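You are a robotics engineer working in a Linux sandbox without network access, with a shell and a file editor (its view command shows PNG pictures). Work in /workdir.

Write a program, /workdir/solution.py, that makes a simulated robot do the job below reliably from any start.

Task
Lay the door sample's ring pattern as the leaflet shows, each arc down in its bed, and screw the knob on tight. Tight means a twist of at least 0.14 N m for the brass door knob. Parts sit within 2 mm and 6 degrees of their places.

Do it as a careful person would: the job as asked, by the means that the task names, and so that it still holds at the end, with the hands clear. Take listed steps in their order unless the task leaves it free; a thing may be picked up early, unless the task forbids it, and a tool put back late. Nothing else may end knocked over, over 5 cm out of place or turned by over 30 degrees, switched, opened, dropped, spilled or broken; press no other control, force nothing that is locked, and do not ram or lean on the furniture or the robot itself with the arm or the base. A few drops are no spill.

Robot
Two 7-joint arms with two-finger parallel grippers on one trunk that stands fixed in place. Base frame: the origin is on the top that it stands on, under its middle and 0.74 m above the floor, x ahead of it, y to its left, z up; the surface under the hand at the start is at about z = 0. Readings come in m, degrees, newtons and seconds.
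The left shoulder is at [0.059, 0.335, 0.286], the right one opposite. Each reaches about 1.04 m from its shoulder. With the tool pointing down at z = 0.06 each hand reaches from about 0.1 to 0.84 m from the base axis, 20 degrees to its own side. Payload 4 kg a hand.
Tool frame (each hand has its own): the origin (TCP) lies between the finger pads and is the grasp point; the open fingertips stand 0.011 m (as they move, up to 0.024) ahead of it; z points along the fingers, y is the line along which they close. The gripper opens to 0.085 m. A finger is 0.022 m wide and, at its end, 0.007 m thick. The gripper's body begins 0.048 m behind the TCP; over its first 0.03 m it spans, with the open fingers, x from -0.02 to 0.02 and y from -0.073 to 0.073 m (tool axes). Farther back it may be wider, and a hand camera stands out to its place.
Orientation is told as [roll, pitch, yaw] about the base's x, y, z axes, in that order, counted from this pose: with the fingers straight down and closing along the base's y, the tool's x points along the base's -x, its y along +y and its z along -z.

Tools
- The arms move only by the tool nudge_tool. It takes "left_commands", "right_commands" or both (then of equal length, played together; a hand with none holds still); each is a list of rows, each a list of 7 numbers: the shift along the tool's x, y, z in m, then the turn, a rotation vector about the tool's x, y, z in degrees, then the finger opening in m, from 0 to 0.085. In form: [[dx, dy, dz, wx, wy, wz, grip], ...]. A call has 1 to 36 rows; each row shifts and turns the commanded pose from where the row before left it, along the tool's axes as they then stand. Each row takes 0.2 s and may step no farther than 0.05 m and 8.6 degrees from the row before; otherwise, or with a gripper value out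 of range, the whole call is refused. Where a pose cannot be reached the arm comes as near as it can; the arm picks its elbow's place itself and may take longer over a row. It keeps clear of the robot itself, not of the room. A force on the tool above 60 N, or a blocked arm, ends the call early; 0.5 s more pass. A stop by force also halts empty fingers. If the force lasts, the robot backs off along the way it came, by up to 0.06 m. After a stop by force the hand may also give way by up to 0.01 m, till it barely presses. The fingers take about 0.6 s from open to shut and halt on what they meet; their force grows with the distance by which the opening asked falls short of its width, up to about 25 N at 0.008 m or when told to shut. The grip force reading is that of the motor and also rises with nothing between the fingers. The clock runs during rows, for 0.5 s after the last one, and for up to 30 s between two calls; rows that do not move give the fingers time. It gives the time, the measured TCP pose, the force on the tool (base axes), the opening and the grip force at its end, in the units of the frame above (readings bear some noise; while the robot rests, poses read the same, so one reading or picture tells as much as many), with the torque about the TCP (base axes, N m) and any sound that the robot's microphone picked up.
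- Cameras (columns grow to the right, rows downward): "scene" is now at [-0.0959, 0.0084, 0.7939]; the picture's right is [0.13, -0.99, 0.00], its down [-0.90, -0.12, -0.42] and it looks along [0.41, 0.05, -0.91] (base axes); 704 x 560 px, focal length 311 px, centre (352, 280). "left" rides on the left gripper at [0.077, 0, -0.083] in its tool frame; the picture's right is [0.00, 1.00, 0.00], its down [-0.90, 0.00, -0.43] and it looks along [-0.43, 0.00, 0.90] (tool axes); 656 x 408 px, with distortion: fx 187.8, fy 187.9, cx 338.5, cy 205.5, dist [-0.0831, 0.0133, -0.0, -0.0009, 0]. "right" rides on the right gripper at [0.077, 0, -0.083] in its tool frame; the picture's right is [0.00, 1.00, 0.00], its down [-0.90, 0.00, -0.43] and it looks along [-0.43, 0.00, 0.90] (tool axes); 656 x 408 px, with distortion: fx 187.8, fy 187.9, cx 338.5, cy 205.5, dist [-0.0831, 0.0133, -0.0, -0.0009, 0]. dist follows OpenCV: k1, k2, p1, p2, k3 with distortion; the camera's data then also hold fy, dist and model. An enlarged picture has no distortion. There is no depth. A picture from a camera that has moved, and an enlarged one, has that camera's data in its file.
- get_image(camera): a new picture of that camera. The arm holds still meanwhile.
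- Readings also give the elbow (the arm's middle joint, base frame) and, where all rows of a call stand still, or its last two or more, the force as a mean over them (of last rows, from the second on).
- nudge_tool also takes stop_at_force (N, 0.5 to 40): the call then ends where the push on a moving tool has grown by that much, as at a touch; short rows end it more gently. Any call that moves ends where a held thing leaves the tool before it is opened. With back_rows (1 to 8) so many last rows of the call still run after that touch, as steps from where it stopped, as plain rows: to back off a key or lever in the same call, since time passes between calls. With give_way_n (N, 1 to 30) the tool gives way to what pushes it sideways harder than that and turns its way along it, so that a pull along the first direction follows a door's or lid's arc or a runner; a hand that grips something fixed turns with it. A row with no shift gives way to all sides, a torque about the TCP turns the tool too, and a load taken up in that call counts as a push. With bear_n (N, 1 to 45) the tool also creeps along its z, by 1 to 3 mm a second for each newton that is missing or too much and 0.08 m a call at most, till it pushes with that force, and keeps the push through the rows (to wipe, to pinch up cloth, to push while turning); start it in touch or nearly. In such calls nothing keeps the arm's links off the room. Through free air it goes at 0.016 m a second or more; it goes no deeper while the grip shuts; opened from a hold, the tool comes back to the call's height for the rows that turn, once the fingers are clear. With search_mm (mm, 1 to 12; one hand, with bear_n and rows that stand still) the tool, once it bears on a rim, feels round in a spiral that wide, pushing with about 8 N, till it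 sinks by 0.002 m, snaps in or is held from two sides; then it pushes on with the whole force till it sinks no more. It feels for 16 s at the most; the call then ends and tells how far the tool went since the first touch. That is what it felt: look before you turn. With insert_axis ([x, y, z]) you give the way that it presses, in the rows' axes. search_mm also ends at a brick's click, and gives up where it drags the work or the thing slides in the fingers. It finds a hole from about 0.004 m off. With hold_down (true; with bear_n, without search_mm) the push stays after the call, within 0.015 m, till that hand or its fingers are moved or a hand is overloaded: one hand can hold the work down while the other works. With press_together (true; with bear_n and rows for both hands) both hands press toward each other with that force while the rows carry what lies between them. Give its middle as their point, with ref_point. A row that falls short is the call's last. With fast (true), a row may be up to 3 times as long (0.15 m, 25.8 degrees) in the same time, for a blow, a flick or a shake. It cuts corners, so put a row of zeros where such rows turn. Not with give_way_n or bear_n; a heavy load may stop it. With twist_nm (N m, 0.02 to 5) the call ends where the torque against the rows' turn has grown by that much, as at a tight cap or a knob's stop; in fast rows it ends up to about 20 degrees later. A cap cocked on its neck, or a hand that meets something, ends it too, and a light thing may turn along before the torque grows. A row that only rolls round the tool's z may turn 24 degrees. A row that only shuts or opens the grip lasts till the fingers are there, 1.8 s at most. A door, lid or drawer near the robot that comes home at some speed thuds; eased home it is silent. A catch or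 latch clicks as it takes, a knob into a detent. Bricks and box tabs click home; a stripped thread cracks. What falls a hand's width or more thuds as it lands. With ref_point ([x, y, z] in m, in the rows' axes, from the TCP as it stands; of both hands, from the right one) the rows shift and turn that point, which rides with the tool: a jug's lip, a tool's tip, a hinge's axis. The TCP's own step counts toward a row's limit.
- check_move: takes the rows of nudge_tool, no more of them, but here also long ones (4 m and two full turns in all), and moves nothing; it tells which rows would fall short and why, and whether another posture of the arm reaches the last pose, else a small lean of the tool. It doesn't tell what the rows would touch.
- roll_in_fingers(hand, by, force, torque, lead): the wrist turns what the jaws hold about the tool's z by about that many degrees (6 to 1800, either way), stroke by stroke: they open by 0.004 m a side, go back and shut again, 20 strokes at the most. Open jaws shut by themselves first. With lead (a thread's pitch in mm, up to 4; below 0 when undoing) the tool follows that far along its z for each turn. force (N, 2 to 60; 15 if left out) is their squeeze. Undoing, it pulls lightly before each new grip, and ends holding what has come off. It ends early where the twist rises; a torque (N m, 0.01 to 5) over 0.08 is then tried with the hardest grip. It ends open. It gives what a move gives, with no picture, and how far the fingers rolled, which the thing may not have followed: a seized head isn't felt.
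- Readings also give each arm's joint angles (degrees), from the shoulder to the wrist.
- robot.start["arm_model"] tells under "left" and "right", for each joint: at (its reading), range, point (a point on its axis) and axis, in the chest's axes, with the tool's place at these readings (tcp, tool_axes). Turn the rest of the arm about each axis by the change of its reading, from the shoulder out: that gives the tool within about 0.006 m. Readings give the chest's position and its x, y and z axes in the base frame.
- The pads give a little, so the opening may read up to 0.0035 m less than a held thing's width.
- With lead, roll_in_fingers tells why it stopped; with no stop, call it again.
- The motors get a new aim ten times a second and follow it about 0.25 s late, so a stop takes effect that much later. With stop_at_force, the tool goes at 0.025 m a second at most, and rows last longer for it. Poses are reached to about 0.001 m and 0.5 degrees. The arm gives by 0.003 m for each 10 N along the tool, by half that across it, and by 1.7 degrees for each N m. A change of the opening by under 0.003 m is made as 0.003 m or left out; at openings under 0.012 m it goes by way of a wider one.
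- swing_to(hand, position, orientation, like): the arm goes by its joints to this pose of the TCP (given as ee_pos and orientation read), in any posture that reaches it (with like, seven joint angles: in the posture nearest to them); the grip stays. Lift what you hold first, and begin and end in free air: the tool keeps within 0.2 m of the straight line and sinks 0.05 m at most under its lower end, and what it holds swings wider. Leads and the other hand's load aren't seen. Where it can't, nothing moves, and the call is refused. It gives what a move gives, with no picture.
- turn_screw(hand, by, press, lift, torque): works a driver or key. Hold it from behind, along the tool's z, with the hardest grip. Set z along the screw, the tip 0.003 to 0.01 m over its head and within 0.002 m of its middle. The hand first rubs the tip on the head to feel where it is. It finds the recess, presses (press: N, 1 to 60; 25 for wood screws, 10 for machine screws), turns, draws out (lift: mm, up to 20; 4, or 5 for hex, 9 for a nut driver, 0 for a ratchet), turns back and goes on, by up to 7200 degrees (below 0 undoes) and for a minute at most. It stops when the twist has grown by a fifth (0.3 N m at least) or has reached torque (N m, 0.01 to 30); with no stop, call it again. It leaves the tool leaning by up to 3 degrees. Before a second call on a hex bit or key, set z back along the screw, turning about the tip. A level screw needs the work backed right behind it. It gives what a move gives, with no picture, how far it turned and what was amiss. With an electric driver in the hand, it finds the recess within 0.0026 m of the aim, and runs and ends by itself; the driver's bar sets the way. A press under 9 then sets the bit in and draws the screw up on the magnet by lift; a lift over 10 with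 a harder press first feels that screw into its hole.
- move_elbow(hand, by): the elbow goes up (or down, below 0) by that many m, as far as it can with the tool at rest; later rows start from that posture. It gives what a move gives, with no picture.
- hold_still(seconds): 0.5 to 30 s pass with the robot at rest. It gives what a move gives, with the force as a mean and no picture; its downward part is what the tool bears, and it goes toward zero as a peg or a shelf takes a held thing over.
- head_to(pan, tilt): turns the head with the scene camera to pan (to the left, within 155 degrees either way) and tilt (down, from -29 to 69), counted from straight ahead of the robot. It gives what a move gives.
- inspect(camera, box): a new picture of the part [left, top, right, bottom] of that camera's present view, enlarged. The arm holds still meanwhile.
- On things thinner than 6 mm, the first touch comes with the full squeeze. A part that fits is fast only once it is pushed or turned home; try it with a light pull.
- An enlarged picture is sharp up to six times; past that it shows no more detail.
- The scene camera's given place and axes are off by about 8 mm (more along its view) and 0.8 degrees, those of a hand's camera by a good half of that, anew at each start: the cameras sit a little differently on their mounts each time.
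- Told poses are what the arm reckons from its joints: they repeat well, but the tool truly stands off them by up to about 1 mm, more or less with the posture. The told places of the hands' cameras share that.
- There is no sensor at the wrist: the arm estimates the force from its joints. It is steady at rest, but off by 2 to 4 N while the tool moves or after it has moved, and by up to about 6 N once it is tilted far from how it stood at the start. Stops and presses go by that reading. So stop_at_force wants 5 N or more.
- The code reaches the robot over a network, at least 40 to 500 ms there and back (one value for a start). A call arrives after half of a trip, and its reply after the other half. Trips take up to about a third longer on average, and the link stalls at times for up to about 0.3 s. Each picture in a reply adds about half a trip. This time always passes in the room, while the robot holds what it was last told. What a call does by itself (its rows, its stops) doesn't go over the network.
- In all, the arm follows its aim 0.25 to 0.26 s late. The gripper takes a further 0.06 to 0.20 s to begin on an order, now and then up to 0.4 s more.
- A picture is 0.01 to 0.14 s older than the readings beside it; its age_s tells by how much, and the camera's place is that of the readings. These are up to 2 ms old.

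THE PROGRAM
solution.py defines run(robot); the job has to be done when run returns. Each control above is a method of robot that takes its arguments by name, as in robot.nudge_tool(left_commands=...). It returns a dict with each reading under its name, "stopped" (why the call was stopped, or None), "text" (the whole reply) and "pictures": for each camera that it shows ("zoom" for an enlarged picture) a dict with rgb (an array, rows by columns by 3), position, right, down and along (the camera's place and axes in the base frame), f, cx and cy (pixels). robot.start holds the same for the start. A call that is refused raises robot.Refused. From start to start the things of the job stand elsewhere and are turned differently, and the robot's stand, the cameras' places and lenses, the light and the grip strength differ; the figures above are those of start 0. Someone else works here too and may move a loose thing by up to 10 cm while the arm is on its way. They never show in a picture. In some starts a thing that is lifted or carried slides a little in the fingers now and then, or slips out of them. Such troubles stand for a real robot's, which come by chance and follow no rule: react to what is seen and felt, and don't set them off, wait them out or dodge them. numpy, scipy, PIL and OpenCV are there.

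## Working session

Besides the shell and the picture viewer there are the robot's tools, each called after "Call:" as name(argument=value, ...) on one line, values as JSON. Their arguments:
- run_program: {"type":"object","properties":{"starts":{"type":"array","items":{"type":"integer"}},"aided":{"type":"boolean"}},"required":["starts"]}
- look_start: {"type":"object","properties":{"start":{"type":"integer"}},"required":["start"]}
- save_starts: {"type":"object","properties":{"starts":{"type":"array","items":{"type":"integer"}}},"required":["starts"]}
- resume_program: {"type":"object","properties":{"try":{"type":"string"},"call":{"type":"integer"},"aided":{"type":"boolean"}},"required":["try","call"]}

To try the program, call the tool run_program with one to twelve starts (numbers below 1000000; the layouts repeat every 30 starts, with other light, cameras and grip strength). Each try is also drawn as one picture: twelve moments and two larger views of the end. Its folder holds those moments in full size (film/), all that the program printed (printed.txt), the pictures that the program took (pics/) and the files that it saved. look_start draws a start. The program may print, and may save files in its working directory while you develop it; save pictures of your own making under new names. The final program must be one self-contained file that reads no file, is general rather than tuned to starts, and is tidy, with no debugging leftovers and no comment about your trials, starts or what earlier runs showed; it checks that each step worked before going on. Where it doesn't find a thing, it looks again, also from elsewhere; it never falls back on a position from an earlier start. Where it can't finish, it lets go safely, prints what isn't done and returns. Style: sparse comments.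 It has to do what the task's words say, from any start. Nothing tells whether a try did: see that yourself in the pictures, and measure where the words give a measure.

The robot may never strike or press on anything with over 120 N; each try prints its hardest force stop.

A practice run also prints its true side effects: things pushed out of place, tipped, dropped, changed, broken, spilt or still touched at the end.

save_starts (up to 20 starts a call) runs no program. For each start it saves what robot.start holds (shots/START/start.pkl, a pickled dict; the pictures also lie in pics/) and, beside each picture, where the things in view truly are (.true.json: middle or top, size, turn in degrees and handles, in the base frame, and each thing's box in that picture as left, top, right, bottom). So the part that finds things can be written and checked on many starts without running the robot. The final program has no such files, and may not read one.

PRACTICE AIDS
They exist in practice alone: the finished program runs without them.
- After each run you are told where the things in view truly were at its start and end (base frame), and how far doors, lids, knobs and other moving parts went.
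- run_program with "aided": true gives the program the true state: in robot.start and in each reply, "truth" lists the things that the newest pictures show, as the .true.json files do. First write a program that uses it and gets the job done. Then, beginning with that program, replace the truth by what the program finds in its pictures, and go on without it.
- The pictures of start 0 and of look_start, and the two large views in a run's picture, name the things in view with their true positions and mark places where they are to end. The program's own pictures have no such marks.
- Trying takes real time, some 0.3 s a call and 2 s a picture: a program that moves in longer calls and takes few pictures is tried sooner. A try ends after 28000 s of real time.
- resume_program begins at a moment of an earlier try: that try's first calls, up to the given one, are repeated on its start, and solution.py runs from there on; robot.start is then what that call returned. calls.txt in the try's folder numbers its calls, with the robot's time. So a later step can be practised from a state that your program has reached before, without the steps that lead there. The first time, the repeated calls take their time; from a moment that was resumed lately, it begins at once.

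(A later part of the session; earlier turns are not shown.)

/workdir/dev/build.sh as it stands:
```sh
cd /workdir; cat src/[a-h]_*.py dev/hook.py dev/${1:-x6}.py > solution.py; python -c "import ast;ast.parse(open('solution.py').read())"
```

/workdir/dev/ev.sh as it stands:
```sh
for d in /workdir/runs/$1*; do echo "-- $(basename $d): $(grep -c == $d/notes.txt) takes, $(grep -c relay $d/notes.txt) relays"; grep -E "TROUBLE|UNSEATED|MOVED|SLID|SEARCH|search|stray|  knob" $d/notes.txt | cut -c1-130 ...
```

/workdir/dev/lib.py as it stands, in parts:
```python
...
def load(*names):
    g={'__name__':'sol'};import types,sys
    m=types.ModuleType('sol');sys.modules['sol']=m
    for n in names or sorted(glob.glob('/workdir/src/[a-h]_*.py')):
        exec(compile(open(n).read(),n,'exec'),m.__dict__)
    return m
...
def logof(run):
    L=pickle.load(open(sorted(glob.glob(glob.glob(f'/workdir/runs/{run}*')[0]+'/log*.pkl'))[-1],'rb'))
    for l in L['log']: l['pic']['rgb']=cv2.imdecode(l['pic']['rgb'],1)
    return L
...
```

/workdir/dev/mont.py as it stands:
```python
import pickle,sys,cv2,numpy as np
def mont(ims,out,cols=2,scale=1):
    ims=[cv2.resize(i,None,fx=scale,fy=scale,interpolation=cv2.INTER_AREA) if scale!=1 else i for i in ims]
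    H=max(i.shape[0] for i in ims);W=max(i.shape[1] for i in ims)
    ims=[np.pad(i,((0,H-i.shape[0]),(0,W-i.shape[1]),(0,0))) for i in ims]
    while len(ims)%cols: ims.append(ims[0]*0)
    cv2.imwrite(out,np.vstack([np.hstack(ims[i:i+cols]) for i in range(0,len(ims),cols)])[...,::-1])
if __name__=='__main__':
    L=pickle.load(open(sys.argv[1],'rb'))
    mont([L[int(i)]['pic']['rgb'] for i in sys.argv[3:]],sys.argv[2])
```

```bash
cd /workdir; cat src/h_job.py src/z_run.py; cat dev/hook.py dev/x6.py dev/x8.py; cat dev/lib.py
```

```text
TRIES, KNOB_TWIST, THREAD_LEAD, THREAD_START = 5, 0.3, 1.0, 0.0063


class Job:
    def __init__(self, robot):
        self.room = Room()
        self.rig = Rig(robot, self.room)
        self.lookout, self.planner = Lookout(self.rig), Planner(self.rig)
        self.attempt, self.lost, self.bumps, self.tight = None, None, 0, False

    def go(self, hand, pose):
        posture = self.rig.arms[hand].solve(pose)[0]
        if not np.isfinite(posture).all():
            raise Trouble(f"out of the {hand} arm's reach")
        self.rig.travel(hand, posture, pose)

    def approach(self, part, way):
        """Bring the open hand over the part; gives the part as it lies, or None if the way no longer suits."""
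        rig, hand = self.rig, way.hand
        rig.travel(other(hand), REST)
        rig.grip(hand, way.opening)
        self.go(hand, backed(part.pose @ way.hold, LOOK_BACK))
        seen = self.lookout.look_at(hand, part, 0.06)
        if seen:
            rig.move(hand, backed(seen.pose @ way.hold, NEAR_BACK))
            seen = self.lookout.look_at(hand, seen, 0.03)
        if seen:
            posture = rig.arms[hand].solve(seen.pose @ way.hold, rig.posture(hand))
            if np.isfinite(posture).all() and rig.clearance(hand, posture, ignore=[seen])[0] > -0.001:
                return seen
        rig.move(hand, backed(part.pose @ way.hold, LOOK_BACK))
        if not seen:
            self.lookout.notice(rig.look(hand, surroundings(part, 0.16)))
            self.lookout.search(part.name, part.place)
        return None

    def take(self, part, way):
        """Pick the part up; gives False if it doesn't lie as it did."""
        rig, hand = self.rig, way.hand
        self.attempt = hand, part.pose @ way.hold
        seen = self.approach(part, way)
        if not seen:
            return False
        grasp = seen.pose @ way.hold
        rig.move(hand, backed(grasp, 0.016))
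        if rig.move(hand, grasp, stop_at_force=10):
            raise Trouble(f"the fingers met something beside the {part.name}")
        rig.grip(hand, 0.0)
        note('width', part.name, round(way.width, 4), rig.width(hand), rig.reading[hand + '_finger_force'], 'moved', round(departure(part, seen), 4))
        if not -0.005 < rig.width(hand) - way.width < 0.003:
            raise Trouble(f"the fingers didn't close on the {part.name}")
        self.room.loose.remove(seen)
        gripped = fit_held(rig.look(hand, surroundings(seen, 0.015)), seen, rig.tool(hand), 1e-5)
        note('gripped', round(gripped.score, 2), mm(seen.pose, gripped.pose))
        gripped = gripped if gripped.score > 0.65 else seen
        rig.held[hand] = gripped.at(np.linalg.inv(rig.tool(hand)) @ gripped.pose)
        rig.move(hand, raised(rig.aim[hand], max(0.02, CARRY - seen.points()[:, 2].min())))
        return True

    def let_go(self, hand):
        self.rig.held[hand] = None
        self.rig.grip(hand, min(0.085, self.rig.width(hand) + 0.008))

    def put_down(self, hand, pose, lean=np.eye(4)):
        rig, part = self.rig, self.rig.held[hand]
        tool = pose @ lean @ np.linalg.inv(part.pose)
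        self.attempt = hand, tool
        self.go(hand, raised(tool, CARRY))
        rig.move(hand, raised(tool, 0.015))
        rig.move(hand, tool, stop_at_force=8)
        self.room.loose.append(part.at(pose))
        self.let_go(hand)
        rig.move(hand, backed(rig.aim[hand], LOOK_BACK))
        self.lookout.notice(rig.look(hand, surroundings(part.at(pose), 0.05)))
        self.lookout.search(part.name, pose[:3, 3])

    def fetch(self, goal):
        """Get a part for this place into a hand that can bring it there; gives the hand."""
        for _ in range(TRIES):
            if not any(part.name == goal.name for part in self.room.loose):
                self.lookout.search(goal.name)
            parts = sorted((part for part in self.room.loose if part.name == goal.name), key=lambda part: departure(part, goal))
            parts = [part for part in parts if not part.on_table][:1] or parts
            ways = [(way, part) for part in parts for way in [self.planner.direct(part, goal)] if way]
            ways = ways or [(way, part) for part in parts for way in [self.planner.relay(part, goal)] if way]
            if not ways:
                raise Trouble(f"no way to take the {goal.name}")
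            way, part = min(ways, key=lambda entry: entry[0].cost)
            note('==', part.name, way.hand, round(way.cost, 1), 'direct' if way.rest is None else 'relay', round(tilt_of(way.hold) / DEG), way.lean is not None and round(tilt_of(way.lean) / DEG), self.rig.reading['t'])
            if not self.take(part, way):
                note('MOVED')
                continue
            if way.rest is None:
                return way.hand
            self.put_down(way.hand, way.rest, way.lean)
        raise Trouble(f"the {goal.name} couldn't be taken")

    def line_up(self, hand, goal):
        """Look at the held part over its place; gives the tool's frame that would seat it."""
        rig, part = self.rig, self.rig.carried(hand)
        view = rig.look(hand, np.vstack([surroundings(part, 0.012), surroundings(goal, 0.035)]))
        fitted = fit_held(view, part, rig.tool(hand), 1e-5)
        note('  held', round(fitted.score, 2), mm(part.pose, fitted.pose))
        if fitted.score > 0.7 and departure(part, fitted) > 0.002:
            note('SLID')
            rig.held[hand] = part.at(np.linalg.inv(rig.tool(hand)) @ fitted.pose)
        door = self.lookout.locate_door(view, [rig.carried(hand)])
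        return door @ np.linalg.inv(self.room.door) @ goal.pose @ np.linalg.inv(rig.held[hand].pose)

    def bring(self, hand, goal):
        """Carry the held part to just over its place; gives the tool's frame that would seat it."""
        self.attempt = hand, goal.pose @ np.linalg.inv(self.rig.held[hand].pose)
        self.go(hand, raised(self.attempt[1], CARRY - BED_FLOOR))
        self.rig.move(hand, raised(self.line_up(hand, goal), 0.019))
        return self.line_up(hand, goal)

    def lay(self, bed):
        """Lower an arc in small circles, so that it finds its way between the walls; tells whether it seems to be in."""
        rig, hand = self.rig, self.fetch(bed)
        seat = self.bring(hand, bed)
        stopped = rig.move(hand, raised(seat, 0.003), stop_at_force=10)
        note('  seat', bool(stopped), mm(seat, rig.tool(hand)), rig.reading[hand + '_wrist_force'])
        if rig.tool(hand)[2, 3] - seat[2, 3] > 0.007:
            note('TROUBLE blocked', bed.name)
            self.planner.failed.append((*self.attempt, 2.0))
            return False
        angles = np.linspace(0, 6 * np.pi, 37)[1:]
        radii = 0.0025 * np.minimum(1, np.minimum(angles, angles[-1] - angles) / 2)
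        rig.follow(hand, [rig.aim[hand] @ flat(radius * np.cos(angle), radius * np.sin(angle), 0.0045 * angle / angles[-1], 10 * radius * np.sin(1.5 * angle))
                          for angle, radius in zip(angles, radii)])
        note('  rub', mm(seat, rig.tool(hand)), rig.reading[hand + '_wrist_force'], rig.reading['stopped'])
        self.let_go(hand)
        self.room.laid.append(bed)
        rig.move(hand, raised(rig.aim[hand], 0.06))
        view = rig.look(hand, surroundings(bed, 0.03))
        laid = fit_along(lambda guess: fit_part([view], guess, ON_TABLE, (0.003, 0.0015))[0], bed)
        note('  laid', round(laid.score, 2), round(departure(bed, laid) * 1e3, 1))
        return laid.score > 0.55 and departure(bed, laid) < 0.0035

    def lay_step(self, step):
        """Fill these beds, until they and all that were filled before are seen to be down."""
        due = self.room.laid + step
        for _ in range(2 * TRIES):
            for bed in due:
                if bed not in self.room.laid and not self.persist(self.lay, bed):
                    break
            self.persist(self.lookout.check_beds)
            if len(self.room.laid) == len(due):
                return
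        raise Trouble("an arc wouldn't go down in its bed")

    def set_knob(self, goal):
        """Set the knob on the stud, down to the start of its thread; gives the hand, which still holds it."""
        rig, hand = self.rig, self.fetch(goal)
        turned = [goal.pose @ flat(yaw=yaw * DEG) for yaw in range(0, 360, 15)]
        wrists = rig.arms[hand].solve(turned @ np.linalg.inv(rig.held[hand].pose))[:, 6]
        seat = self.bring(hand, goal.at(turned[np.nan_to_num(abs(wrists), nan=np.inf).argmin()]))
        rig.move(hand, raised(seat, 0.003), stop_at_force=8)
        note('  touch', mm(seat, rig.tool(hand)))
        if rig.tool(hand)[2, 3] - seat[2, 3] > THREAD_START + 0.002:
            rig.follow(hand, [rig.aim[hand]] * 2, bear_n=8, search_mm=5)
            note('  SEARCH', mm(seat, rig.tool(hand)), rig.reading['stopped'])
        miss = rig.tool(hand)[:3, 3] - seat[:3, 3]
        if not 0.0035 < miss[2] < THREAD_START + 0.003 or np.hypot(*miss[:2]) > 0.006:
            raise Trouble("the knob didn't go onto the stud")
        rig.held[hand] = None
        self.room.laid.append(goal)
        return hand

    def tighten(self, hand):
        """Turn the knob until it holds the twist twice without giving way."""
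        rig = self.rig
        for _ in range(8):
            stopped = rig.call("roll_in_fingers", hand=hand, by=1800, force=25, torque=KNOB_TWIST, lead=THREAD_LEAD)
            rig.aim[hand], rig.opening[hand] = rig.tool(hand), rig.width(hand)
            note('  roll', rig.tool(hand)[:3, 3].round(4), rig.reading['fingers rolled'], stopped)
            if "torque asked" in (stopped or "") and abs(rig.reading["fingers rolled"]) < 20:
                return
        raise Trouble("the knob doesn't come tight")

    def knob_is_home(self, goal):
        knob = fit_part(self.lookout.door_views(), goal, (0.02, 0.02, 0.02, 0.1, 0.1, 1e-4), (0.004, 0.002, 0.0012))[0]
        note('  knob', round(knob.score, 2), mm(goal.pose, knob.pose))
        return knob.score > 0.55 and departure(goal, knob) < 0.002

    def recover(self):
        """Get the hands free and clear, and find what has slipped."""
        rig = self.rig
        for hand in HANDS:
            if not rig.held[hand] and rig.opening[hand] == 0 and rig.width(hand) > 0.008:
                self.let_go(hand)
            if rig.tool(hand)[2, 3] < 0.08:
                rig.move(hand, backed(rig.tool(hand), 0.04))
            if rig.held[hand]:
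                spot = self.planner.parking(hand)
                if spot is None:
                    raise Trouble(f"no place to put the {rig.held[hand].name}")
                self.put_down(hand, spot)
        if self.lost:
            self.lookout.search(self.lost.name, self.lost.place)
            self.lost = None

    def persist(self, action, *arguments):
        """Do something, and after a mishap put things right and try again."""
        for tries_left in reversed(range(TRIES)):
            try:
                self.recover()
                self.attempt = None
                return action(*arguments)
            except Trouble as trouble:
                note('TROUBLE', trouble, self.rig.reading['t'])
                self.bumps += isinstance(trouble, Bump)
                if not tries_left or self.bumps > 2:
                    raise
                if isinstance(trouble, Slip):
                    self.lost = trouble.part
                elif self.attempt:
                    self.planner.failed.append((*self.attempt, np.inf if isinstance(trouble, Bump) else 2.0))

    def work(self):
        self.persist(self.lookout.get_bearings)
        for step in beds():
            self.lay_step([bed.at(self.room.door @ bed.pose) for bed in step])
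        goal = knob_seat().at(self.room.door @ knob_seat().pose)
        self.tighten(self.persist(self.set_knob, goal))
        if not self.persist(self.knob_is_home, goal):
            raise Trouble("the knob has stopped short of the door")
        self.tight = True

    def stand_down(self):
        """Set down whatever is still held and take the hands clear."""
        rig, self.lost = self.rig, None
        with suppress(Trouble):
            self.recover()
        for hand in HANDS:
            with suppress(Trouble):
                if rig.held[hand]:
                    rig.move(hand, raised(rig.aim[hand], -rig.carried(hand).points()[:, 2].min()), stop_at_force=8)
                    self.let_go(hand)
                    rig.move(hand, backed(rig.aim[hand], 0.06))
                rig.travel(hand, REST)

    def undone(self):
        arcs = INVENTORY - Counter(part.name for part in self.room.laid + [knob_seat()])
        return [f"lay {count} {name}" for name, count in arcs.items()] + ["screw the knob on tight"] * (not self.tight)


def run(robot):
    job = Job(robot)
    try:
        job.work()
    except Trouble as trouble:
        print(f"Stopped: {trouble}. Not done: {', '.join(job.undone())}.")
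    finally:
        job.stand_down()


import pickle as _pickle
LOG=[]
class Spy:
    def __init__(s,robot): s.robot=robot;s.start=robot.start;s.Refused=robot.Refused;s.last=robot.start;s.zoom=None
    def __getattr__(s,n):
        def f(**k):
            r=getattr(s.robot,n)(**k)
            if n=='inspect': s.zoom=r
            elif n!='check_move': s.last=r
            return r
        return f
_picture=Rig.picture
def _pic(rig,camera,box,distance=1.0):
    v=_picture(rig,camera,box,distance);z=dict(rig.robot.zoom['pictures']['zoom'])
    z['rgb']=cv2.imencode('.png',z['rgb'])[1]
    import inspect as _i
    LOG.append(dict(h=camera,dist=distance,pic=z,mount=v.mount,blockers=[np.float32(b) for b in v.blockers],tag='/'.join(f.function for f in _i.stack(0)[1:5]),truth=rig.robot.zoom.get('truth'),
      r={k:x for k,x in rig.reading.items() if k not in('pictures','truth','text','arm_model')},door=rig.room.door,leaflet=rig.room.leaflet,
      held=[(p.kind,p.colour,p.pose) for p in [rig.held.get(camera)] if p],laid=[(p.kind,p.colour,p.pose) for p in rig.room.laid],loose=[(p.kind,p.colour,p.pose) for p in rig.room.loose]))
    return v
Rig.picture=_pic
def save(**k): _pickle.dump(dict(log=LOG,**k),open('log.pkl','wb'))
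def mm(a,b): return ' '.join('%.1f'%x for x in between(a,b)*np.r_[[1e3]*3,[1/DEG]*3])
NOTES=open('notes.txt','w')
def note(*a): print(*a,'#%d'%len(LOG),file=NOTES,flush=True)
def run(robot):
    import traceback
    job=Job(Spy(robot))
    try: job.work()
    except Trouble as trouble: print(f"Stopped: {trouble}. Not done: {', '.join(job.undone())}.")
    except Exception: print(traceback.format_exc()[-700:])
    try: job.stand_down()
    except Exception: print(traceback.format_exc()[-400:])
    save(door=job.room.door,mounts=job.rig.mounts,leaflet=job.room.leaflet)
def topple(job,goal,side,near):
    rig,room,P=job.rig,job.room,job.planner
    for part in [p for p in room.loose if p.name==goal.name]:
        poses,gaps=P.free_poses(part);poses=poses[gaps>.05];poses=poses[np.argsort(np.linalg.norm(poses[:,:3,3]-part.place,axis=1))[:200]]
        ways=[w for h in HANDS for w,_ in P.takes(h,part,False)]
        st=part.tipped(side).pose
        low=lambda w:(apply(st@w.hold,hand_spheres(w.width+.005)[0])[:,2]-hand_spheres(w.width+.005)[1]).min()
        ways=sorted(ways,key=lambda w:-min(low(w),.002)+w.cost*1e-5)[:8]
        for w in ways:
            up=max(0,.002-low(w));c=P.effort(w.hand,raised(poses,up)@leaning(part,side)@w.hold,w.width+.005,[part])[0]
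            if np.isfinite(c).any():
                pose=raised(poses[c.argmin()],up);note('TOPPLE',part.name,side,w.hand,pose[:3,3].round(3))
                if not job.take(part,w): return
                tool=pose@leaning(part,side)@np.linalg.inv(rig.held[w.hand].pose)
                job.go(w.hand,raised(tool,CARRY));rig.move(w.hand,raised(tool,.015));rig.move(w.hand,tool,stop_at_force=8)
                rig.held[w.hand]=None;rig.grip(w.hand,min(.085,rig.width(w.hand)+.005));rig.move(w.hand,backed(rig.aim[w.hand],.1))
                rig.look(w.hand,surroundings(part.at(pose),.05));tell(job,part)
                job.lookout.search(part.name,pose[:3,3] if near else None);return
    note('CANT TOPPLE',goal.name)
def tell(job,part): note('TRUE',[(t['centre'],t['yaw'],t['tilt']) for t in job.rig.robot.zoom['truth'] if t['name'].replace('door ','')==part.name])
def run(robot):
    import traceback
    job=Job(Spy(robot));rig=job.rig
    try:
        job.persist(job.lookout.get_bearings);B=[[b.at(job.room.door@b.pose) for b in s] for s in beds()]
        for goal,side,near in ((B[0][0],90,1),(B[1][0],80,0),(B[1][1],-79,1),(B[2][0],90,1),(B[2][1],-80,0),(B[3][0],90,0)):
            try:
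                job.persist(topple,job,goal,side,near);job.persist(job.lay,goal);tell(job,goal)
            except Trouble as t: note('GAVE UP',t)
        goal=knob_seat().at(job.room.door@knob_seat().pose)
    except Exception: print(traceback.format_exc()[-700:])
    save(door=job.room.door,mounts=job.rig.mounts,leaflet=job.room.leaflet)
import glob,pickle,json,numpy as np,cv2,time
from mont import mont
def load(*names):
    g={'__name__':'sol'};import types,sys
    m=types.ModuleType('sol');sys.modules['sol']=m
    for n in names or sorted(glob.glob('/workdir/src/[a-h]_*.py')):
        exec(compile(open(n).read(),n,'exec'),m.__dict__)
    return m
def truth(s):
    T={}
    for c in ['scene','left','right']:
        for t in json.load(open(f'/workdir/shots/{s%30}/pics/000_{c}.true.json'))['things']: T[(t['name'],tuple(t['centre']))]=t
    return list(T.values())
def draw(S,v,rgb,parts,scale=1):
    im=cv2.resize(rgb,None,fx=scale,fy=scale,interpolation=cv2.INTER_CUBIC)
    for p in parts:
        e=S.knob_edges() if p.kind=='knob' else S.arc_edges(p.kind)
        for u in v.project(S.apply(p.pose,e[0])): cv2.circle(im,tuple((((u+.5)*scale-.5)*16).astype(int)),10,(255,0,0),-1,cv2.LINE_AA,4)
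    return im
def logof(run):
    L=pickle.load(open(sorted(glob.glob(glob.glob(f'/workdir/runs/{run}*')[0]+'/log*.pkl'))[-1],'rb'))
    for l in L['log']: l['pic']['rgb']=cv2.imdecode(l['pic']['rgb'],1)
    return L
def view(S,l,mounts=None):
    v=S.View(l['h'],l['pic'],l['mount'] if mounts is None else mounts.get(l['h'],np.eye(4)),l.get('dist',1.0));v.blockers=l['blockers'];v.hide();return v
def mm(S,a,b): return (S.between(a,b)*np.r_[[1e3]*3,[1/S.DEG]*3]).round(1)
def dots(v,rgb,P,ok=None,scale=1,col=(255,0,0)):
    im=cv2.resize(rgb,None,fx=scale,fy=scale,interpolation=cv2.INTER_CUBIC) if scale!=1 else rgb.copy()
    scale=im.shape[1]/v.hidden.shape[1]
    for i,u in enumerate(v.project(P)):
        if abs(u).max()<5000: cv2.circle(im,tuple((((u+.5)*scale-.5)*16).astype(int)),12,col if ok is None or not ok[i] else (0,255,0),-1,cv2.LINE_AA,4)
    return im
def part_of(S,t):
    if 'knob' in t['name']: return S.Part('knob','brass',S.flat(*t['centre'][:2],S.KNOB_HEIGHT))
    c,k,_=t['name'].split();off=(S.arc_edges(k,clear=0)[0][:,0].min()+.0075)/2
    return S.Part(k,c,S.flat(*t['centre'][:2],t['centre'][2]+.007,(t['yaw']+90)*S.DEG)@S.flat(-off))
import types
def world(S,s,door):
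    D=S.DEG;st=pickle.load(open(f'/workdir/shots/{s}/start.pkl','rb'));T=truth(s);room=S.Room()
    rig=S.Rig(types.SimpleNamespace(start=st),room);P=S.Planner(rig)
    t=[t for t in T if 'leaf' in t['name']][0];room.leaflet=S.flat(*t['centre'][:2],0,(t['yaw']+90)*D)@S.flat(-.0965)
    room.door=S.flat(*door);room.loose=[part_of(S,t) for t in T if 'leaf' not in t['name']]
    return room,rig,P
def plot(S,room,centre,half=.15,px=420):
    im=np.full((px,px,3),255,np.uint8);f=lambda P:np.int32((px/2-(np.asarray(P)[:,1::-1]-centre[::-1])/half*px/2))
    cv2.fillConvexPoly(im,f(S.apply(room.door,[(a*.13,b*.13,0) for a,b in((1,1),(1,-1),(-1,-1),(-1,1))])),(90,160,90))
    cv2.fillConvexPoly(im,f(S.apply(room.door,[(a,b*.046,0) for a,b in((-.13,1),(-.13,-1),(-.156,-1),(-.156,1))])),(200,160,90))
    cv2.fillConvexPoly(im,f(S.apply(room.door,[(a*.012,b*.154,0) for a,b in((1,1),(1,-1),(-1,-1),(-1,1))])),(120,120,120))
    cv2.fillConvexPoly(im,cv2.convexHull(f(S.apply(room.leaflet,S.leaflet_corners()))),(200,200,200))
    for p in room.loose:
        for q in p.slices(): cv2.fillConvexPoly(im,cv2.convexHull(f(q)),(0,0,200))
    for c in((0,0),(.06,.33),(.06,-.33)): cv2.circle(im,tuple(f([c])[0].tolist()),int(.047/half*px/2),(0,0,0),-1)
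    cv2.rectangle(im,(0,0),(px-1,px-1),(0,0,0));return im
def groups(G,key):
    out=[];last=-9
    for i,l in enumerate(G):
        if key in l['tag']:
            if i!=last+1 or len(out[-1])>=4 or G[last]['h']!=l['h']: out.append([])
            out[-1].append(i);last=i
    return out
def lookout(S,L,l):
    S.note=lambda *a:None;S.mm=lambda *a:''
    room=S.Room();room.door,room.leaflet=L['door'],L['leaflet']
    room.laid=[S.Part(*p) for p in l['laid']];room.loose=[S.Part(*p) for p in l['loose']]
    return S.Lookout(types.SimpleNamespace(room=room))
def true_of(S,p,T):
    T=[t for t in T if t['name'].replace('door ','')==p.name]
    if not T: return None,9
    t=min(T,key=lambda t:np.linalg.norm(part_of(S,t).place-p.place));return t,np.linalg.norm(part_of(S,t).place-p.place)
def sub(f,a,b):
    f='/workdir/src/'+f;s=open(f).read();assert s.count(a)==1,(f,a,s.count(a));open(f,'w').write(s.replace(a,b))
```

```bash
cd /workdir; sh dev/build.sh; wc solution.py; cat runs/024_start31/notes.txt | tail -25 | cut -c1-200
```

```text
 1729 10304 88369 solution.py
MOVED #431
== brass knob left 0.1 direct 0 0 1927.8 #431
search brass knob #433
toppled [] #436
search brass knob #436
clue [ 0.178 -0.213  0.02 ] #443
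toppled [] #446
clue [0.158 0.727 0.02 ] #446
toppled [] #448
search brass knob #448
  door 619 781 -0.4 0.3 -0.6 -0.0 0.1 0.1 #452
  door 652 778 -0.2 0.3 -0.7 0.0 -0.1 0.1 #452
  door 681 859 0.3 -0.1 -0.4 0.0 -0.1 0.0 #452
  door 686 859 -0.1 0.6 -0.6 -0.0 -0.0 0.1 #452
toppled [] #452
search brass knob #452
clue [ 0.178 -0.213  0.02 ] #459
toppled [] #462
search brass knob #462
clue [ 0.174 -0.211  0.02 ] #469
toppled [] #472
search brass knob #472
clue [ 0.178 -0.213  0.02 ] #479
toppled [] #482
TROUBLE the brass knob wasn't found 2111.2 #482
```

Call:
run_program(starts=[31,38,40], aided=true)

```text
start 31: the program ran to its end; ended at 1066 s after 477 calls; force stops 0; side effects: none; picture: runs/025_start31/film.png
truly, at the start (base frame, m): cream inner arc middle [0.238, -0.235, 0.007], turned 145.0 degrees; teal inner arc middle [0.143, 0.022, 0.007], turned -3.0 degrees; gold middle arc middle [0.364, -0.135, 0.007], turned 82.0 degrees; cream middle arc middle [0.234, -0.137, 0.007], turned 33.0 degrees; gold middle arc middle [0.31, -0.379, 0.007], turned -21.0 degrees; cream middle arc middle [0.491, -0.216, 0.007], turned -151.0 degrees; teal outer arc middle [0.084, 0.187, 0.007], turned -139.0 degrees; gold outer arc middle [0.397, 0.347, 0.007], turned -81.0 degrees; teal outer arc middle [0.476, 0.354, 0.007], turned -92.0 degrees; gold outer arc middle [0.312, 0.442, 0.007], turned 101.0 degrees; cream corner arc middle [0.222, 0.314, 0.007], turned 160.0 degrees; cream corner arc middle [0.534, 0.543, 0.007], turned -48.0 degrees; cream corner arc middle [0.528, 0.346, 0.007], turned -82.0 degrees; cream corner arc middle [0.424, 0.518, 0.007], turned -55.0 degrees; brass door knob middle [0.186, -0.342, 0.019], turned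 8.0 degrees; door sample leaflet middle [0.659, 0.1, 0.133], turned -90.0 degrees
truly, at the end (base frame, m): cream inner arc middle [0.382, 0.101, 0.025], turned -89.0 degrees; teal inner arc middle [0.339, 0.1, 0.025], turned 90.0 degrees; gold middle arc middle [0.401, 0.141, 0.025], turned -45.0 degrees; cream middle arc middle [0.401, 0.059, 0.025], turned -135.0 degrees; gold middle arc middle [0.319, 0.059, 0.025], turned 135.0 degrees; cream middle arc middle [0.319, 0.141, 0.025], turned 45.0 degrees; teal outer arc middle [0.422, 0.161, 0.025], turned -45.0 degrees; gold outer arc middle [0.421, 0.039, 0.025], turned -135.0 degrees; teal outer arc middle [0.299, 0.039, 0.025], turned 135.0 degrees; gold outer arc middle [0.299, 0.162, 0.025], turned 45.0 degrees; cream corner arc middle [0.259, 0.201, 0.025], turned -136.0 degrees; cream corner arc middle [0.461, -0.001, 0.025], turned 45.0 degrees; cream corner arc middle [0.461, 0.202, 0.025], turned 135.0 degrees; cream corner arc middle [0.259, -0.001, 0.025], turned -45.0 degrees; brass door knob middle [0.36, 0.1, 0.037], turned -129.0 degrees

start 38: the program ran to its end; ended at 1004 s after 410 calls; force stops 0; side effects: none; picture: runs/025_start38/film.png
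truly, at the start (base frame, m): cream inner arc middle [0.115, -0.067, 0.007], turned -71.0 degrees; teal inner arc middle [0.148, -0.207, 0.007], turned -34.0 degrees; gold middle arc middle [0.51, 0.024, 0.007], turned -96.0 degrees; cream middle arc middle [0.247, -0.352, 0.007], turned 10.0 degrees; gold middle arc middle [0.465, -0.295, 0.007], turned -101.0 degrees; cream middle arc middle [0.33, -0.216, 0.007], turned 174.0 degrees; teal outer arc middle [0.161, 0.211, 0.007], turned 84.0 degrees; gold outer arc middle [0.404, 0.44, 0.007], turned 81.0 degrees; teal outer arc middle [0.45, 0.237, 0.007], turned -85.0 degrees; gold outer arc middle [0.278, 0.294, 0.007], turned -111.0 degrees; cream corner arc middle [0.155, 0.429, 0.007], turned -120.0 degrees; cream corner arc middle [0.573, 0.298, 0.007], turned -82.0 degrees; cream corner arc middle [0.596, 0.447, 0.007], turned 59.0 degrees; cream corner arc middle [0.522, 0.446, 0.007], turned -175.0 degrees; brass door knob middle [0.383, -0.144, 0.019], turned -142.0 degrees; door sample leaflet middle [0.65, 0.01, 0.133], turned -88.0 degrees
truly, at the end (base frame, m): cream inner arc middle [0.381, 0.0, 0.025], turned -90.0 degrees; teal inner arc middle [0.339, 0.0, 0.025], turned 90.0 degrees; gold middle arc middle [0.319, -0.041, 0.025], turned 136.0 degrees; cream middle arc middle [0.319, 0.041, 0.025], turned 45.0 degrees; gold middle arc middle [0.401, 0.041, 0.025], turned -45.0 degrees; cream middle arc middle [0.401, -0.041, 0.025], turned -135.0 degrees; teal outer arc middle [0.299, -0.061, 0.025], turned 135.0 degrees; gold outer arc middle [0.421, -0.062, 0.025], turned -135.0 degrees; teal outer arc middle [0.421, 0.061, 0.025], turned -45.0 degrees; gold outer arc middle [0.299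, 0.061, 0.025], turned 45.0 degrees; cream corner arc middle [0.259, 0.101, 0.025], turned -135.0 degrees; cream corner arc middle [0.259, -0.101, 0.025], turned -45.0 degrees; cream corner arc middle [0.461, -0.101, 0.025], turned 44.0 degrees; cream corner arc middle [0.461, 0.101, 0.025], turned 135.0 degrees; brass door knob middle [0.36, 0.0, 0.037], turned 5.0 degrees

start 40: the program ran to its end; ended at 1108 s after 461 calls; force stops 0; side effects: none; picture: runs/025_start40/film.png
truly, at the start (base frame, m): cream inner arc middle [0.116, -0.19, 0.007], turned -52.0 degrees; teal inner arc middle [0.402, -0.528, 0.007], turned 0.0 degrees; cream middle arc middle [0.227, -0.471, 0.007], turned 6.0 degrees; gold middle arc middle [0.343, -0.44, 0.007], turned -90.0 degrees; cream middle arc middle [0.526, -0.593, 0.007], turned -20.0 degrees; teal outer arc middle [0.195, 0.1, 0.007], turned 14.0 degrees; gold outer arc middle [0.345, 0.052, 0.007], turned -107.0 degrees; teal outer arc middle [0.465, 0.099, 0.007], turned -80.0 degrees; gold outer arc middle [0.61, 0.208, 0.007], turned 15.0 degrees; cream corner arc middle [0.18, -0.09, 0.007], turned 30.0 degrees; cream corner arc middle [0.439, 0.24, 0.007], turned 104.0 degrees; cream corner arc middle [0.355, 0.243, 0.007], turned 67.0 degrees; cream corner arc middle [0.171, 0.185, 0.007], turned -14.0 degrees; brass door knob middle [0.508, -0.274, 0.019], turned 131.0 degrees; door sample leaflet middle [0.652, -0.219, 0.133], turned -92.0 degrees
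truly, at the end (base frame, m): cream inner arc middle [0.381, -0.199, 0.025], turned -90.0 degrees; teal inner arc middle [0.339, -0.2, 0.025], turned 90.0 degrees; gold middle arc middle [0.319, -0.241, 0.025], turned 135.0 degrees; cream middle arc middle [0.319, -0.159, 0.025], turned 45.0 degrees; gold middle arc middle [0.401, -0.158, 0.025], turned -45.0 degrees; cream middle arc middle [0.401, -0.241, 0.025], turned -135.0 degrees; teal outer arc middle [0.421, -0.138, 0.025], turned -45.0 degrees; gold outer arc middle [0.422, -0.261, 0.025], turned -135.0 degrees; teal outer arc middle [0.298, -0.261, 0.025], turned 135.0 degrees; gold outer arc middle [0.299, -0.139, 0.025], turned 45.0 degrees; cream corner arc middle [0.259, -0.301, 0.025], turned -45.0 degrees; cream corner arc middle [0.461, -0.099, 0.025], turned 135.0 degrees; cream corner arc middle [0.461, -0.301, 0.025], turned 46.0 degrees; cream corner arc middle [0.259, -0.099, 0.025], turned -135.0 degrees; brass door knob middle [0.36, -0.2, 0.037], turned -1.0 degrees
```

```bash
cd /workdir; sh dev/ev.sh 025; tail -32 runs/025_start31/notes.txt | cut -c1-170
```

```text
-- 025_start31: 22 takes, 4 relays
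MOVED #72|TROUBLE the brass knob slipped out 682.3 #122|search brass knob #122|search brass knob #129|TROUBLE the right arm was stopped: stopped (right hand): the arm was blocked (upper arm on something outside); the commanded pose |search brass knob #135|MOVED #139|TROUBLE the right arm was stopped: stopped (right hand): the arm was blocked (upper arm on something outside); the commanded pose |  knob 0.85 0.0 -0.1 0.2 0.1 -0.2 0.0 #152
-- 025_start38: 16 takes, 1 relays
  knob 0.84 0.0 0.2 0.3 -0.1 -0.3 -0.0 #129
-- 025_start40: 20 takes, 3 relays
MOVED #16|TROUBLE the door's beds weren't made out 790.6 #123|  knob 0.83 -0.1 -0.2 0.3 0.1 -0.1 0.0 #143
width brass knob 0.032 0.032 44.5 moved 0.0004 #127
gripped 0.78 -0.0 0.0 -0.0 0.0 0.0 -0.0 #128
search brass knob #129
toppled [('brass knob', np.float64(0.81), array([ 0.3377, -0.0976,  0.0161]), array([-0.94,  0.06,  0.32]))] #133
== brass knob right 0.7 direct 0 False 749.2 #133
TROUBLE the right arm was stopped: stopped (right hand): the arm was blocked (upper arm on something outside); the commanded pose is now the measured one 757.9 #133
== brass knob right 1.8 relay 25 0 759.1 #133
search brass knob #135
toppled [('brass knob', np.float64(0.76), array([ 0.3377, -0.0971,  0.0159]), array([-0.94,  0.11,  0.31]))] #139
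MOVED #139
== brass knob right 1.5 direct 0 False 790.4 #139
TROUBLE the right arm was stopped: stopped (right hand): the arm was blocked (upper arm on something outside); the commanded pose is now the measured one 804.2 #139
== brass knob right 2.2 relay 15 0 805.4 #139
width brass knob 0.032 0.032 44.9 moved 0.0008 #141
gripped 0.85 0.0 0.0 0.0 0.0 -0.0 -0.0 #142
== brass knob right 0.0 direct 0 False 830.2 #143
width brass knob 0.032 0.0316 44.0 moved 0.0005 #145
gripped 0.95 0.5 0.1 -0.0 -0.0 -0.0 -0.0 #146
  held 0.94 -0.5 -0.9 -0.0 -0.0 -0.0 -0.0 #147
  door 90 97 0.4 0.2 -0.7 0.0 0.1 0.1 #147
  held 0.97 -0.1 -0.5 -0.0 -0.0 -0.0 0.0 #148
  door 60 67 0.7 0.4 -0.1 0.0 0.0 0.0 #148
  touch -0.5 -0.4 -6.8 0.1 0.2 -0.1 #148
  roll [0.3598 0.1003 0.067 ] 920.0 None #148
  roll [0.3594 0.1002 0.0643] 720.0 None #148
  roll [0.3598 0.0997 0.0628] 502.0 the twist at the wrist rose to the torque asked for #148
  roll [0.3596 0.1002 0.0628] 2.0 the twist at the wrist rose to the torque asked for #148
  door 598 760 -0.2 -0.3 -1.2 0.1 0.1 -0.0 #152
  door 548 777 0.2 -1.0 -0.9 -0.1 -0.1 -0.0 #152
  door 613 760 0.4 -0.6 -0.4 0.2 -0.1 -0.1 #152
  door 656 876 0.4 0.1 -0.3 0.1 0.1 -0.1 #152
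  knob 0.85 0.0 -0.1 0.2 0.1 -0.2 0.0 #152
```

View /workdir/runs/025_start31/film.png

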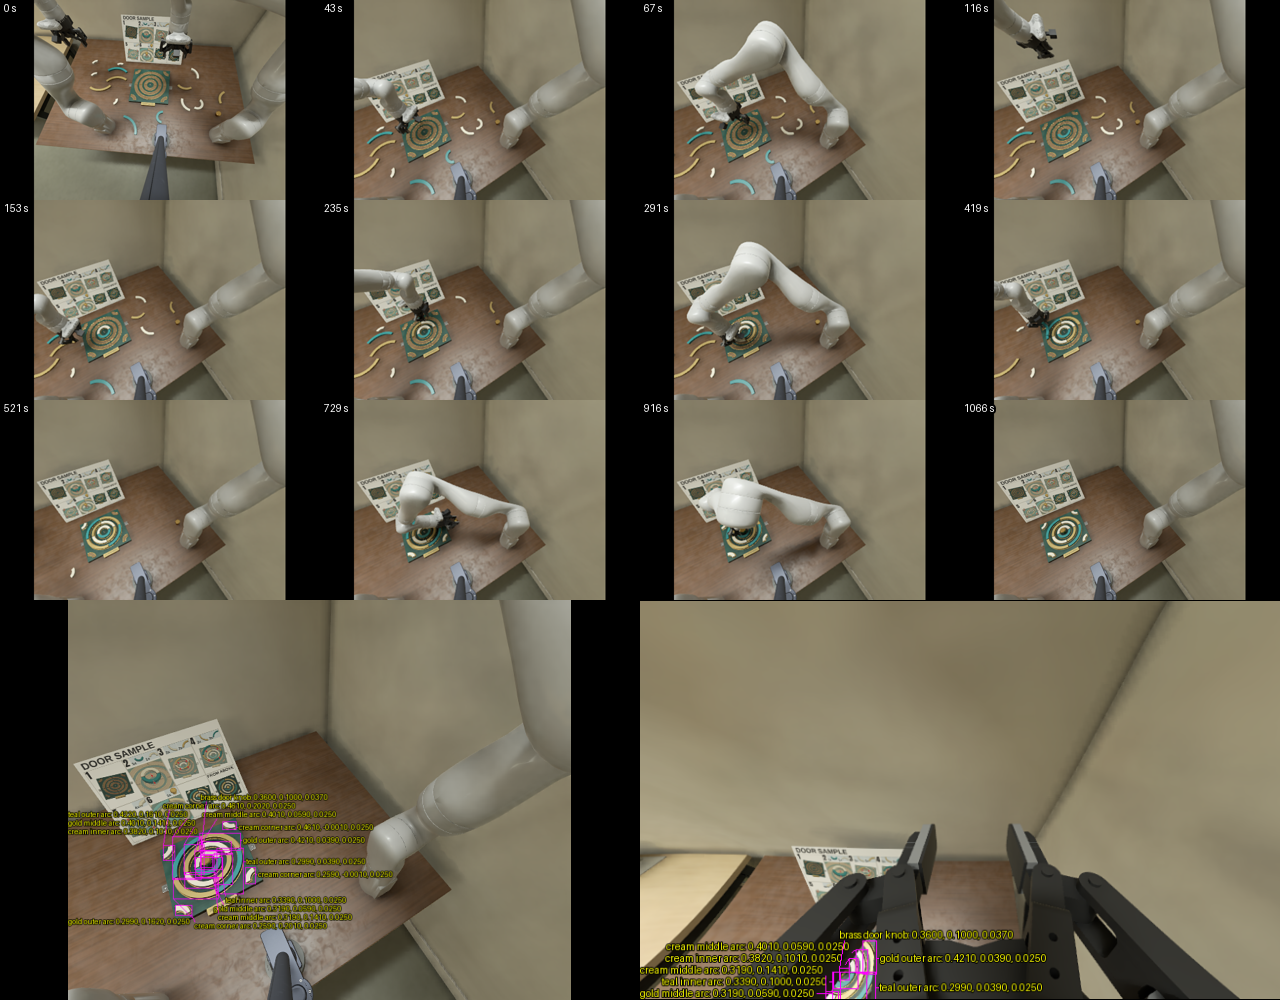

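```bash
cd /workdir; ls runs/025_start31; grep -n -i -B4 -A1 "block" runs/025_start31/calls.txt | cut -c1-420; sed -n '/slipped out/,/#128/p' runs/025_start31/notes.txt | cut -c1-200
```

```text
calls.txt
film
film.png
log.pkl
notes.txt
pics
printed.txt
solution.py
TROUBLE the brass knob slipped out 682.3 #122
search brass knob #122
toppled [('brass knob', np.float64(0.82), array([ 0.2042, -0.1827,  0.0197]), array([ 0.02, -0.01, -1.  ]))] #125
== brass knob right 8.2 relay 25 75 694.3 #125
width brass knob 0.032 0.032 44.5 moved 0.0004 #127
gripped 0.78 -0.0 0.0 -0.0 0.0 0.0 -0.0 #128
```

```bash
cd /workdir; grep -l "blocked" runs/*/notes.txt runs/*/calls.txt 2>/dev/null | head -20; awk '$0 ~ /^ *(3[5-9][0-9]|4[0-2][0-9])/' runs/025_start31/calls.txt | cut -c1-200 | sed -n 1,5p
```

```text
runs/018_start5/notes.txt
runs/024_start35/notes.txt
runs/025_start31/notes.txt
350 635.9 s swing_to
351 636.0 s inspect
352 640.7 s swing_to
353 640.8 s inspect
354 643.8 s swing_to
```

```bash
cd /workdir; grep "blocked" runs/018_start5/notes.txt runs/024_start35/notes.txt | cut -c1-250; awk '$2>740 && $2<835' runs/025_start31/calls.txt | paste -sd'|' | cut -c1-1800; ls runs/025_start31/film | head -20; cat > dev/t44.py <<'E'
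import sys;sys.path.insert(0,'/workdir/dev')
from lib import *
S=load();L=logof('025_start31');G=L['log']
for i in range(128,144):
    l=G[i];r=l['r'];print(i,l['h'],l['tag'],r['t'],r['right_ee_pos'],r['right_orientation'],r['right_joint angles'],r['right_elbow'],'L',r['left_elbow'])
print(L['door'].round(3))
E
python dev/t44.py
```

```text
runs/018_start5/notes.txt:TROUBLE the right arm was stopped: stopped (right hand): the arm was blocked (hand on something outside); the commanded pose is now the measured one 1271.2 #228
runs/018_start5/notes.txt:TROUBLE the right arm was stopped: stopped (right hand): the arm was blocked (hand on something outside); the commanded pose is now the measured one 1283.1 #228
runs/024_start35/notes.txt:TROUBLE blocked gold outer arc #113
404 741.0 s swing_to|405 741.1 s inspect|406 746.3 s swing_to|407 746.4 s inspect|408 749.2 s swing_to|409 749.3 s inspect|410 752.1 s nudge_tool|411 754.2 s swing_to|412 757.9 s swing_to|413 759.1 s nudge_tool|414 761.4 s nudge_tool|415 770.6 s swing_to|416 770.7 s inspect|417 771.6 s nudge_tool|418 771.7 s inspect|419 774.6 s swing_to|420 777.3 s swing_to|421 777.4 s inspect|422 781.9 s swing_to|423 782.0 s inspect|424 783.7 s swing_to|425 783.8 s inspect|426 790.4 s swing_to|427 790.5 s inspect|428 792.7 s nudge_tool|429 798.1 s swing_to|430 804.2 s swing_to|431 805.4 s nudge_tool|432 807.7 s nudge_tool|433 809.4 s swing_to|434 809.5 s inspect|435 811.0 s nudge_tool|436 811.1 s inspect|437 812.0 s nudge_tool|438 813.2 s nudge_tool|439 814.9 s nudge_tool|440 815.0 s inspect|441 816.3 s nudge_tool|442 820.6 s swing_to|443 825.1 s swing_to|444 826.1 s nudge_tool|445 827.6 s nudge_tool|446 828.6 s nudge_tool|447 830.2 s nudge_tool|448 830.3 s inspect|449 831.8 s nudge_tool
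00_0s.png
01_43s.png
02_67s.png
03_116s.png
04_153s.png
05_235s.png
06_291s.png
07_419s.png
08_521s.png
09_729s.png
10_916s.png
11_1066s.png
128 right look/put_down/fetch/set_knob 730.8 [0.3399, -0.0249, 0.0905] [0.2, 49.9, 90.3] [64.1, 60.8, 3.2, 68.8, 18.8, 95.8, -157.1] [0.225, -0.002, 0.4909] L [-0.049, 0.336, 0.6918]
129 right look/views_round/<lambda>/search 735.9 [0.3496, 0.0084, 0.1077] [0.0, -0.1, 135.0] [49.8, 32.3, 0.9, 103.3, -0.8, 44.4, -93.5] [0.209, -0.1621, 0.6419] L [-0.049, 0.336, 0.6918]
130 right look/views_round/<lambda>/search 741.0 [0.2219, -0.1005, 0.1073] [0.1, 0.3, -135.0] [53.6, 16.9, -1.4, 133.0, 1.1, 29.9, -10.9] [0.137, -0.235, 0.6888] L [-0.049, 0.336, 0.6918]
131 right look/views_round/<lambda>/search 746.3 [0.2219, -0.1184, 0.1072] [0.1, 0.2, 134.9] [54.2, 15.6, 2.0, 135.2, -0.7, 29.4, -96.8] [0.131, -0.241, 0.6909] L [-0.049, 0.336, 0.6918]
132 right look/views_round/<lambda>/search 749.2 [0.4242, -0.0992, 0.1065] [0.2, -0.2, 74.9] [33.2, 31.0, 1.7, 106.2, -1.7, 42.8, -135.6] [0.244, -0.2162, 0.6459] L [-0.049, 0.336, 0.6918]
133 right look/look_at/approach/take 770.6 [0.3302, -0.1908, 0.0987] [-4.7, -46.0, 91.7] [-18.6, 35.9, 0.0, 140.9, -73.3, 47.1, 0.2] [0.2919, -0.4141, 0.6272] L [-0.049, 0.336, 0.6918]
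134 right look/approach/take/fetch 771.6 [0.3303, -0.1908, 0.0987] [-4.7, -46.0, 91.6] [-18.6, 35.9, 0.0, 140.9, -73.3, 47.1, 0.2] [0.2919, -0.4141, 0.6272] L [-0.049, 0.336, 0.6918]
135 right look/views_round/<lambda>/search 777.3 [0.4204, -0.1264, 0.1071] [0.1, 0.2, -74.9] [27.2, 29.4, -2.8, 109.4, 1.9, 41.1, 74.0] [0.2459, -0.241, 0.653] L [-0.049, 0.336, 0.6918]
136 right look/views_round/<lambda>/search 781.9 [0.347, -0.033, 0.1064] [0.0, -0.2, 14.9] [43.8, 29.3, -2.9, 109.6, 2.3, 41.0, 146.8] [0.212, -0.1909, 0.6531] L [-0.049, 0.336, 0.6918]
137 right look/views_round/<lambda>/search 783.7 [0.347, -0.1998, 0.1071] [0.0, 0.1, -15.0] [24.2, 20.2, 0.2, 127.0, -0.3, 32.9, 141.3] [0.195, -0.275, 0.6807] L [-0.049, 0.336, 0.6918]
138 right look/views_round/<lambda>/search 790.4 [0.3462, -0.2336, 0.1071] [-0.2, 0.1, -134.9] [18.3, 18.9, 0.2, 129.3, -0.6, 31.8, 27.5] [0.191, -0.292, 0.6838] L [-0.049, 0.336, 0.6918]
139 right look/look_at/approach/take 809.4 [0.3278, -0.2027, 0.082] [11.3, 56.1, -81.7] [-27.3, 48.7, 1.5, 138.6, -71.8, 55.4, -163.8] [0.3381, -0.48, 0.564] L [-0.049, 0.336, 0.6918]
140 right look/look_at/approach/take 811.0 [0.3311, -0.1499, 0.046] [11.2, 56.3, -84.1] [-21.0, 57.9, -3.5, 141.9, -92.8, 52.4, -148.7] [0.391, -0.4629, 0.51] L [-0.049, 0.336, 0.6918]
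141 right look/take/fetch/set_knob 814.9 [0.3345, -0.1204, 0.027] [11.1, 56.3, -84.7] [-15.9, 62.5, -5.6, 142.0, -103.3, 53.7, -142.5] [0.4171, -0.4379, 0.4811] L [-0.049, 0.336, 0.6918]
142 right look/put_down/fetch/set_knob 830.2 [0.3266, -0.1308, 0.1422] [-0.1, -14.9, 134.6] [25.3, 20.4, 2.1, 119.0, -19.9, 47.8, -54.3] [0.1949, -0.272, 0.6798] L [-0.049, 0.336, 0.6918]
143 right look/look_at/approach/take 835.0 [0.3061, -0.1076, 0.1436] [0.3, -0.1, 118.5] [43.6, 17.1, 2.3, 121.2, -1.2, 41.9, -101.9] [0.1531, -0.248, 0.6879] L [-0.049, 0.336, 0.6918]
[[ 1.     0.003  0.     0.36 ]
 [-0.003  1.    -0.     0.1  ]
 [-0.     0.     1.     0.   ]
 [ 0.     0.     0.     1.   ]]
```

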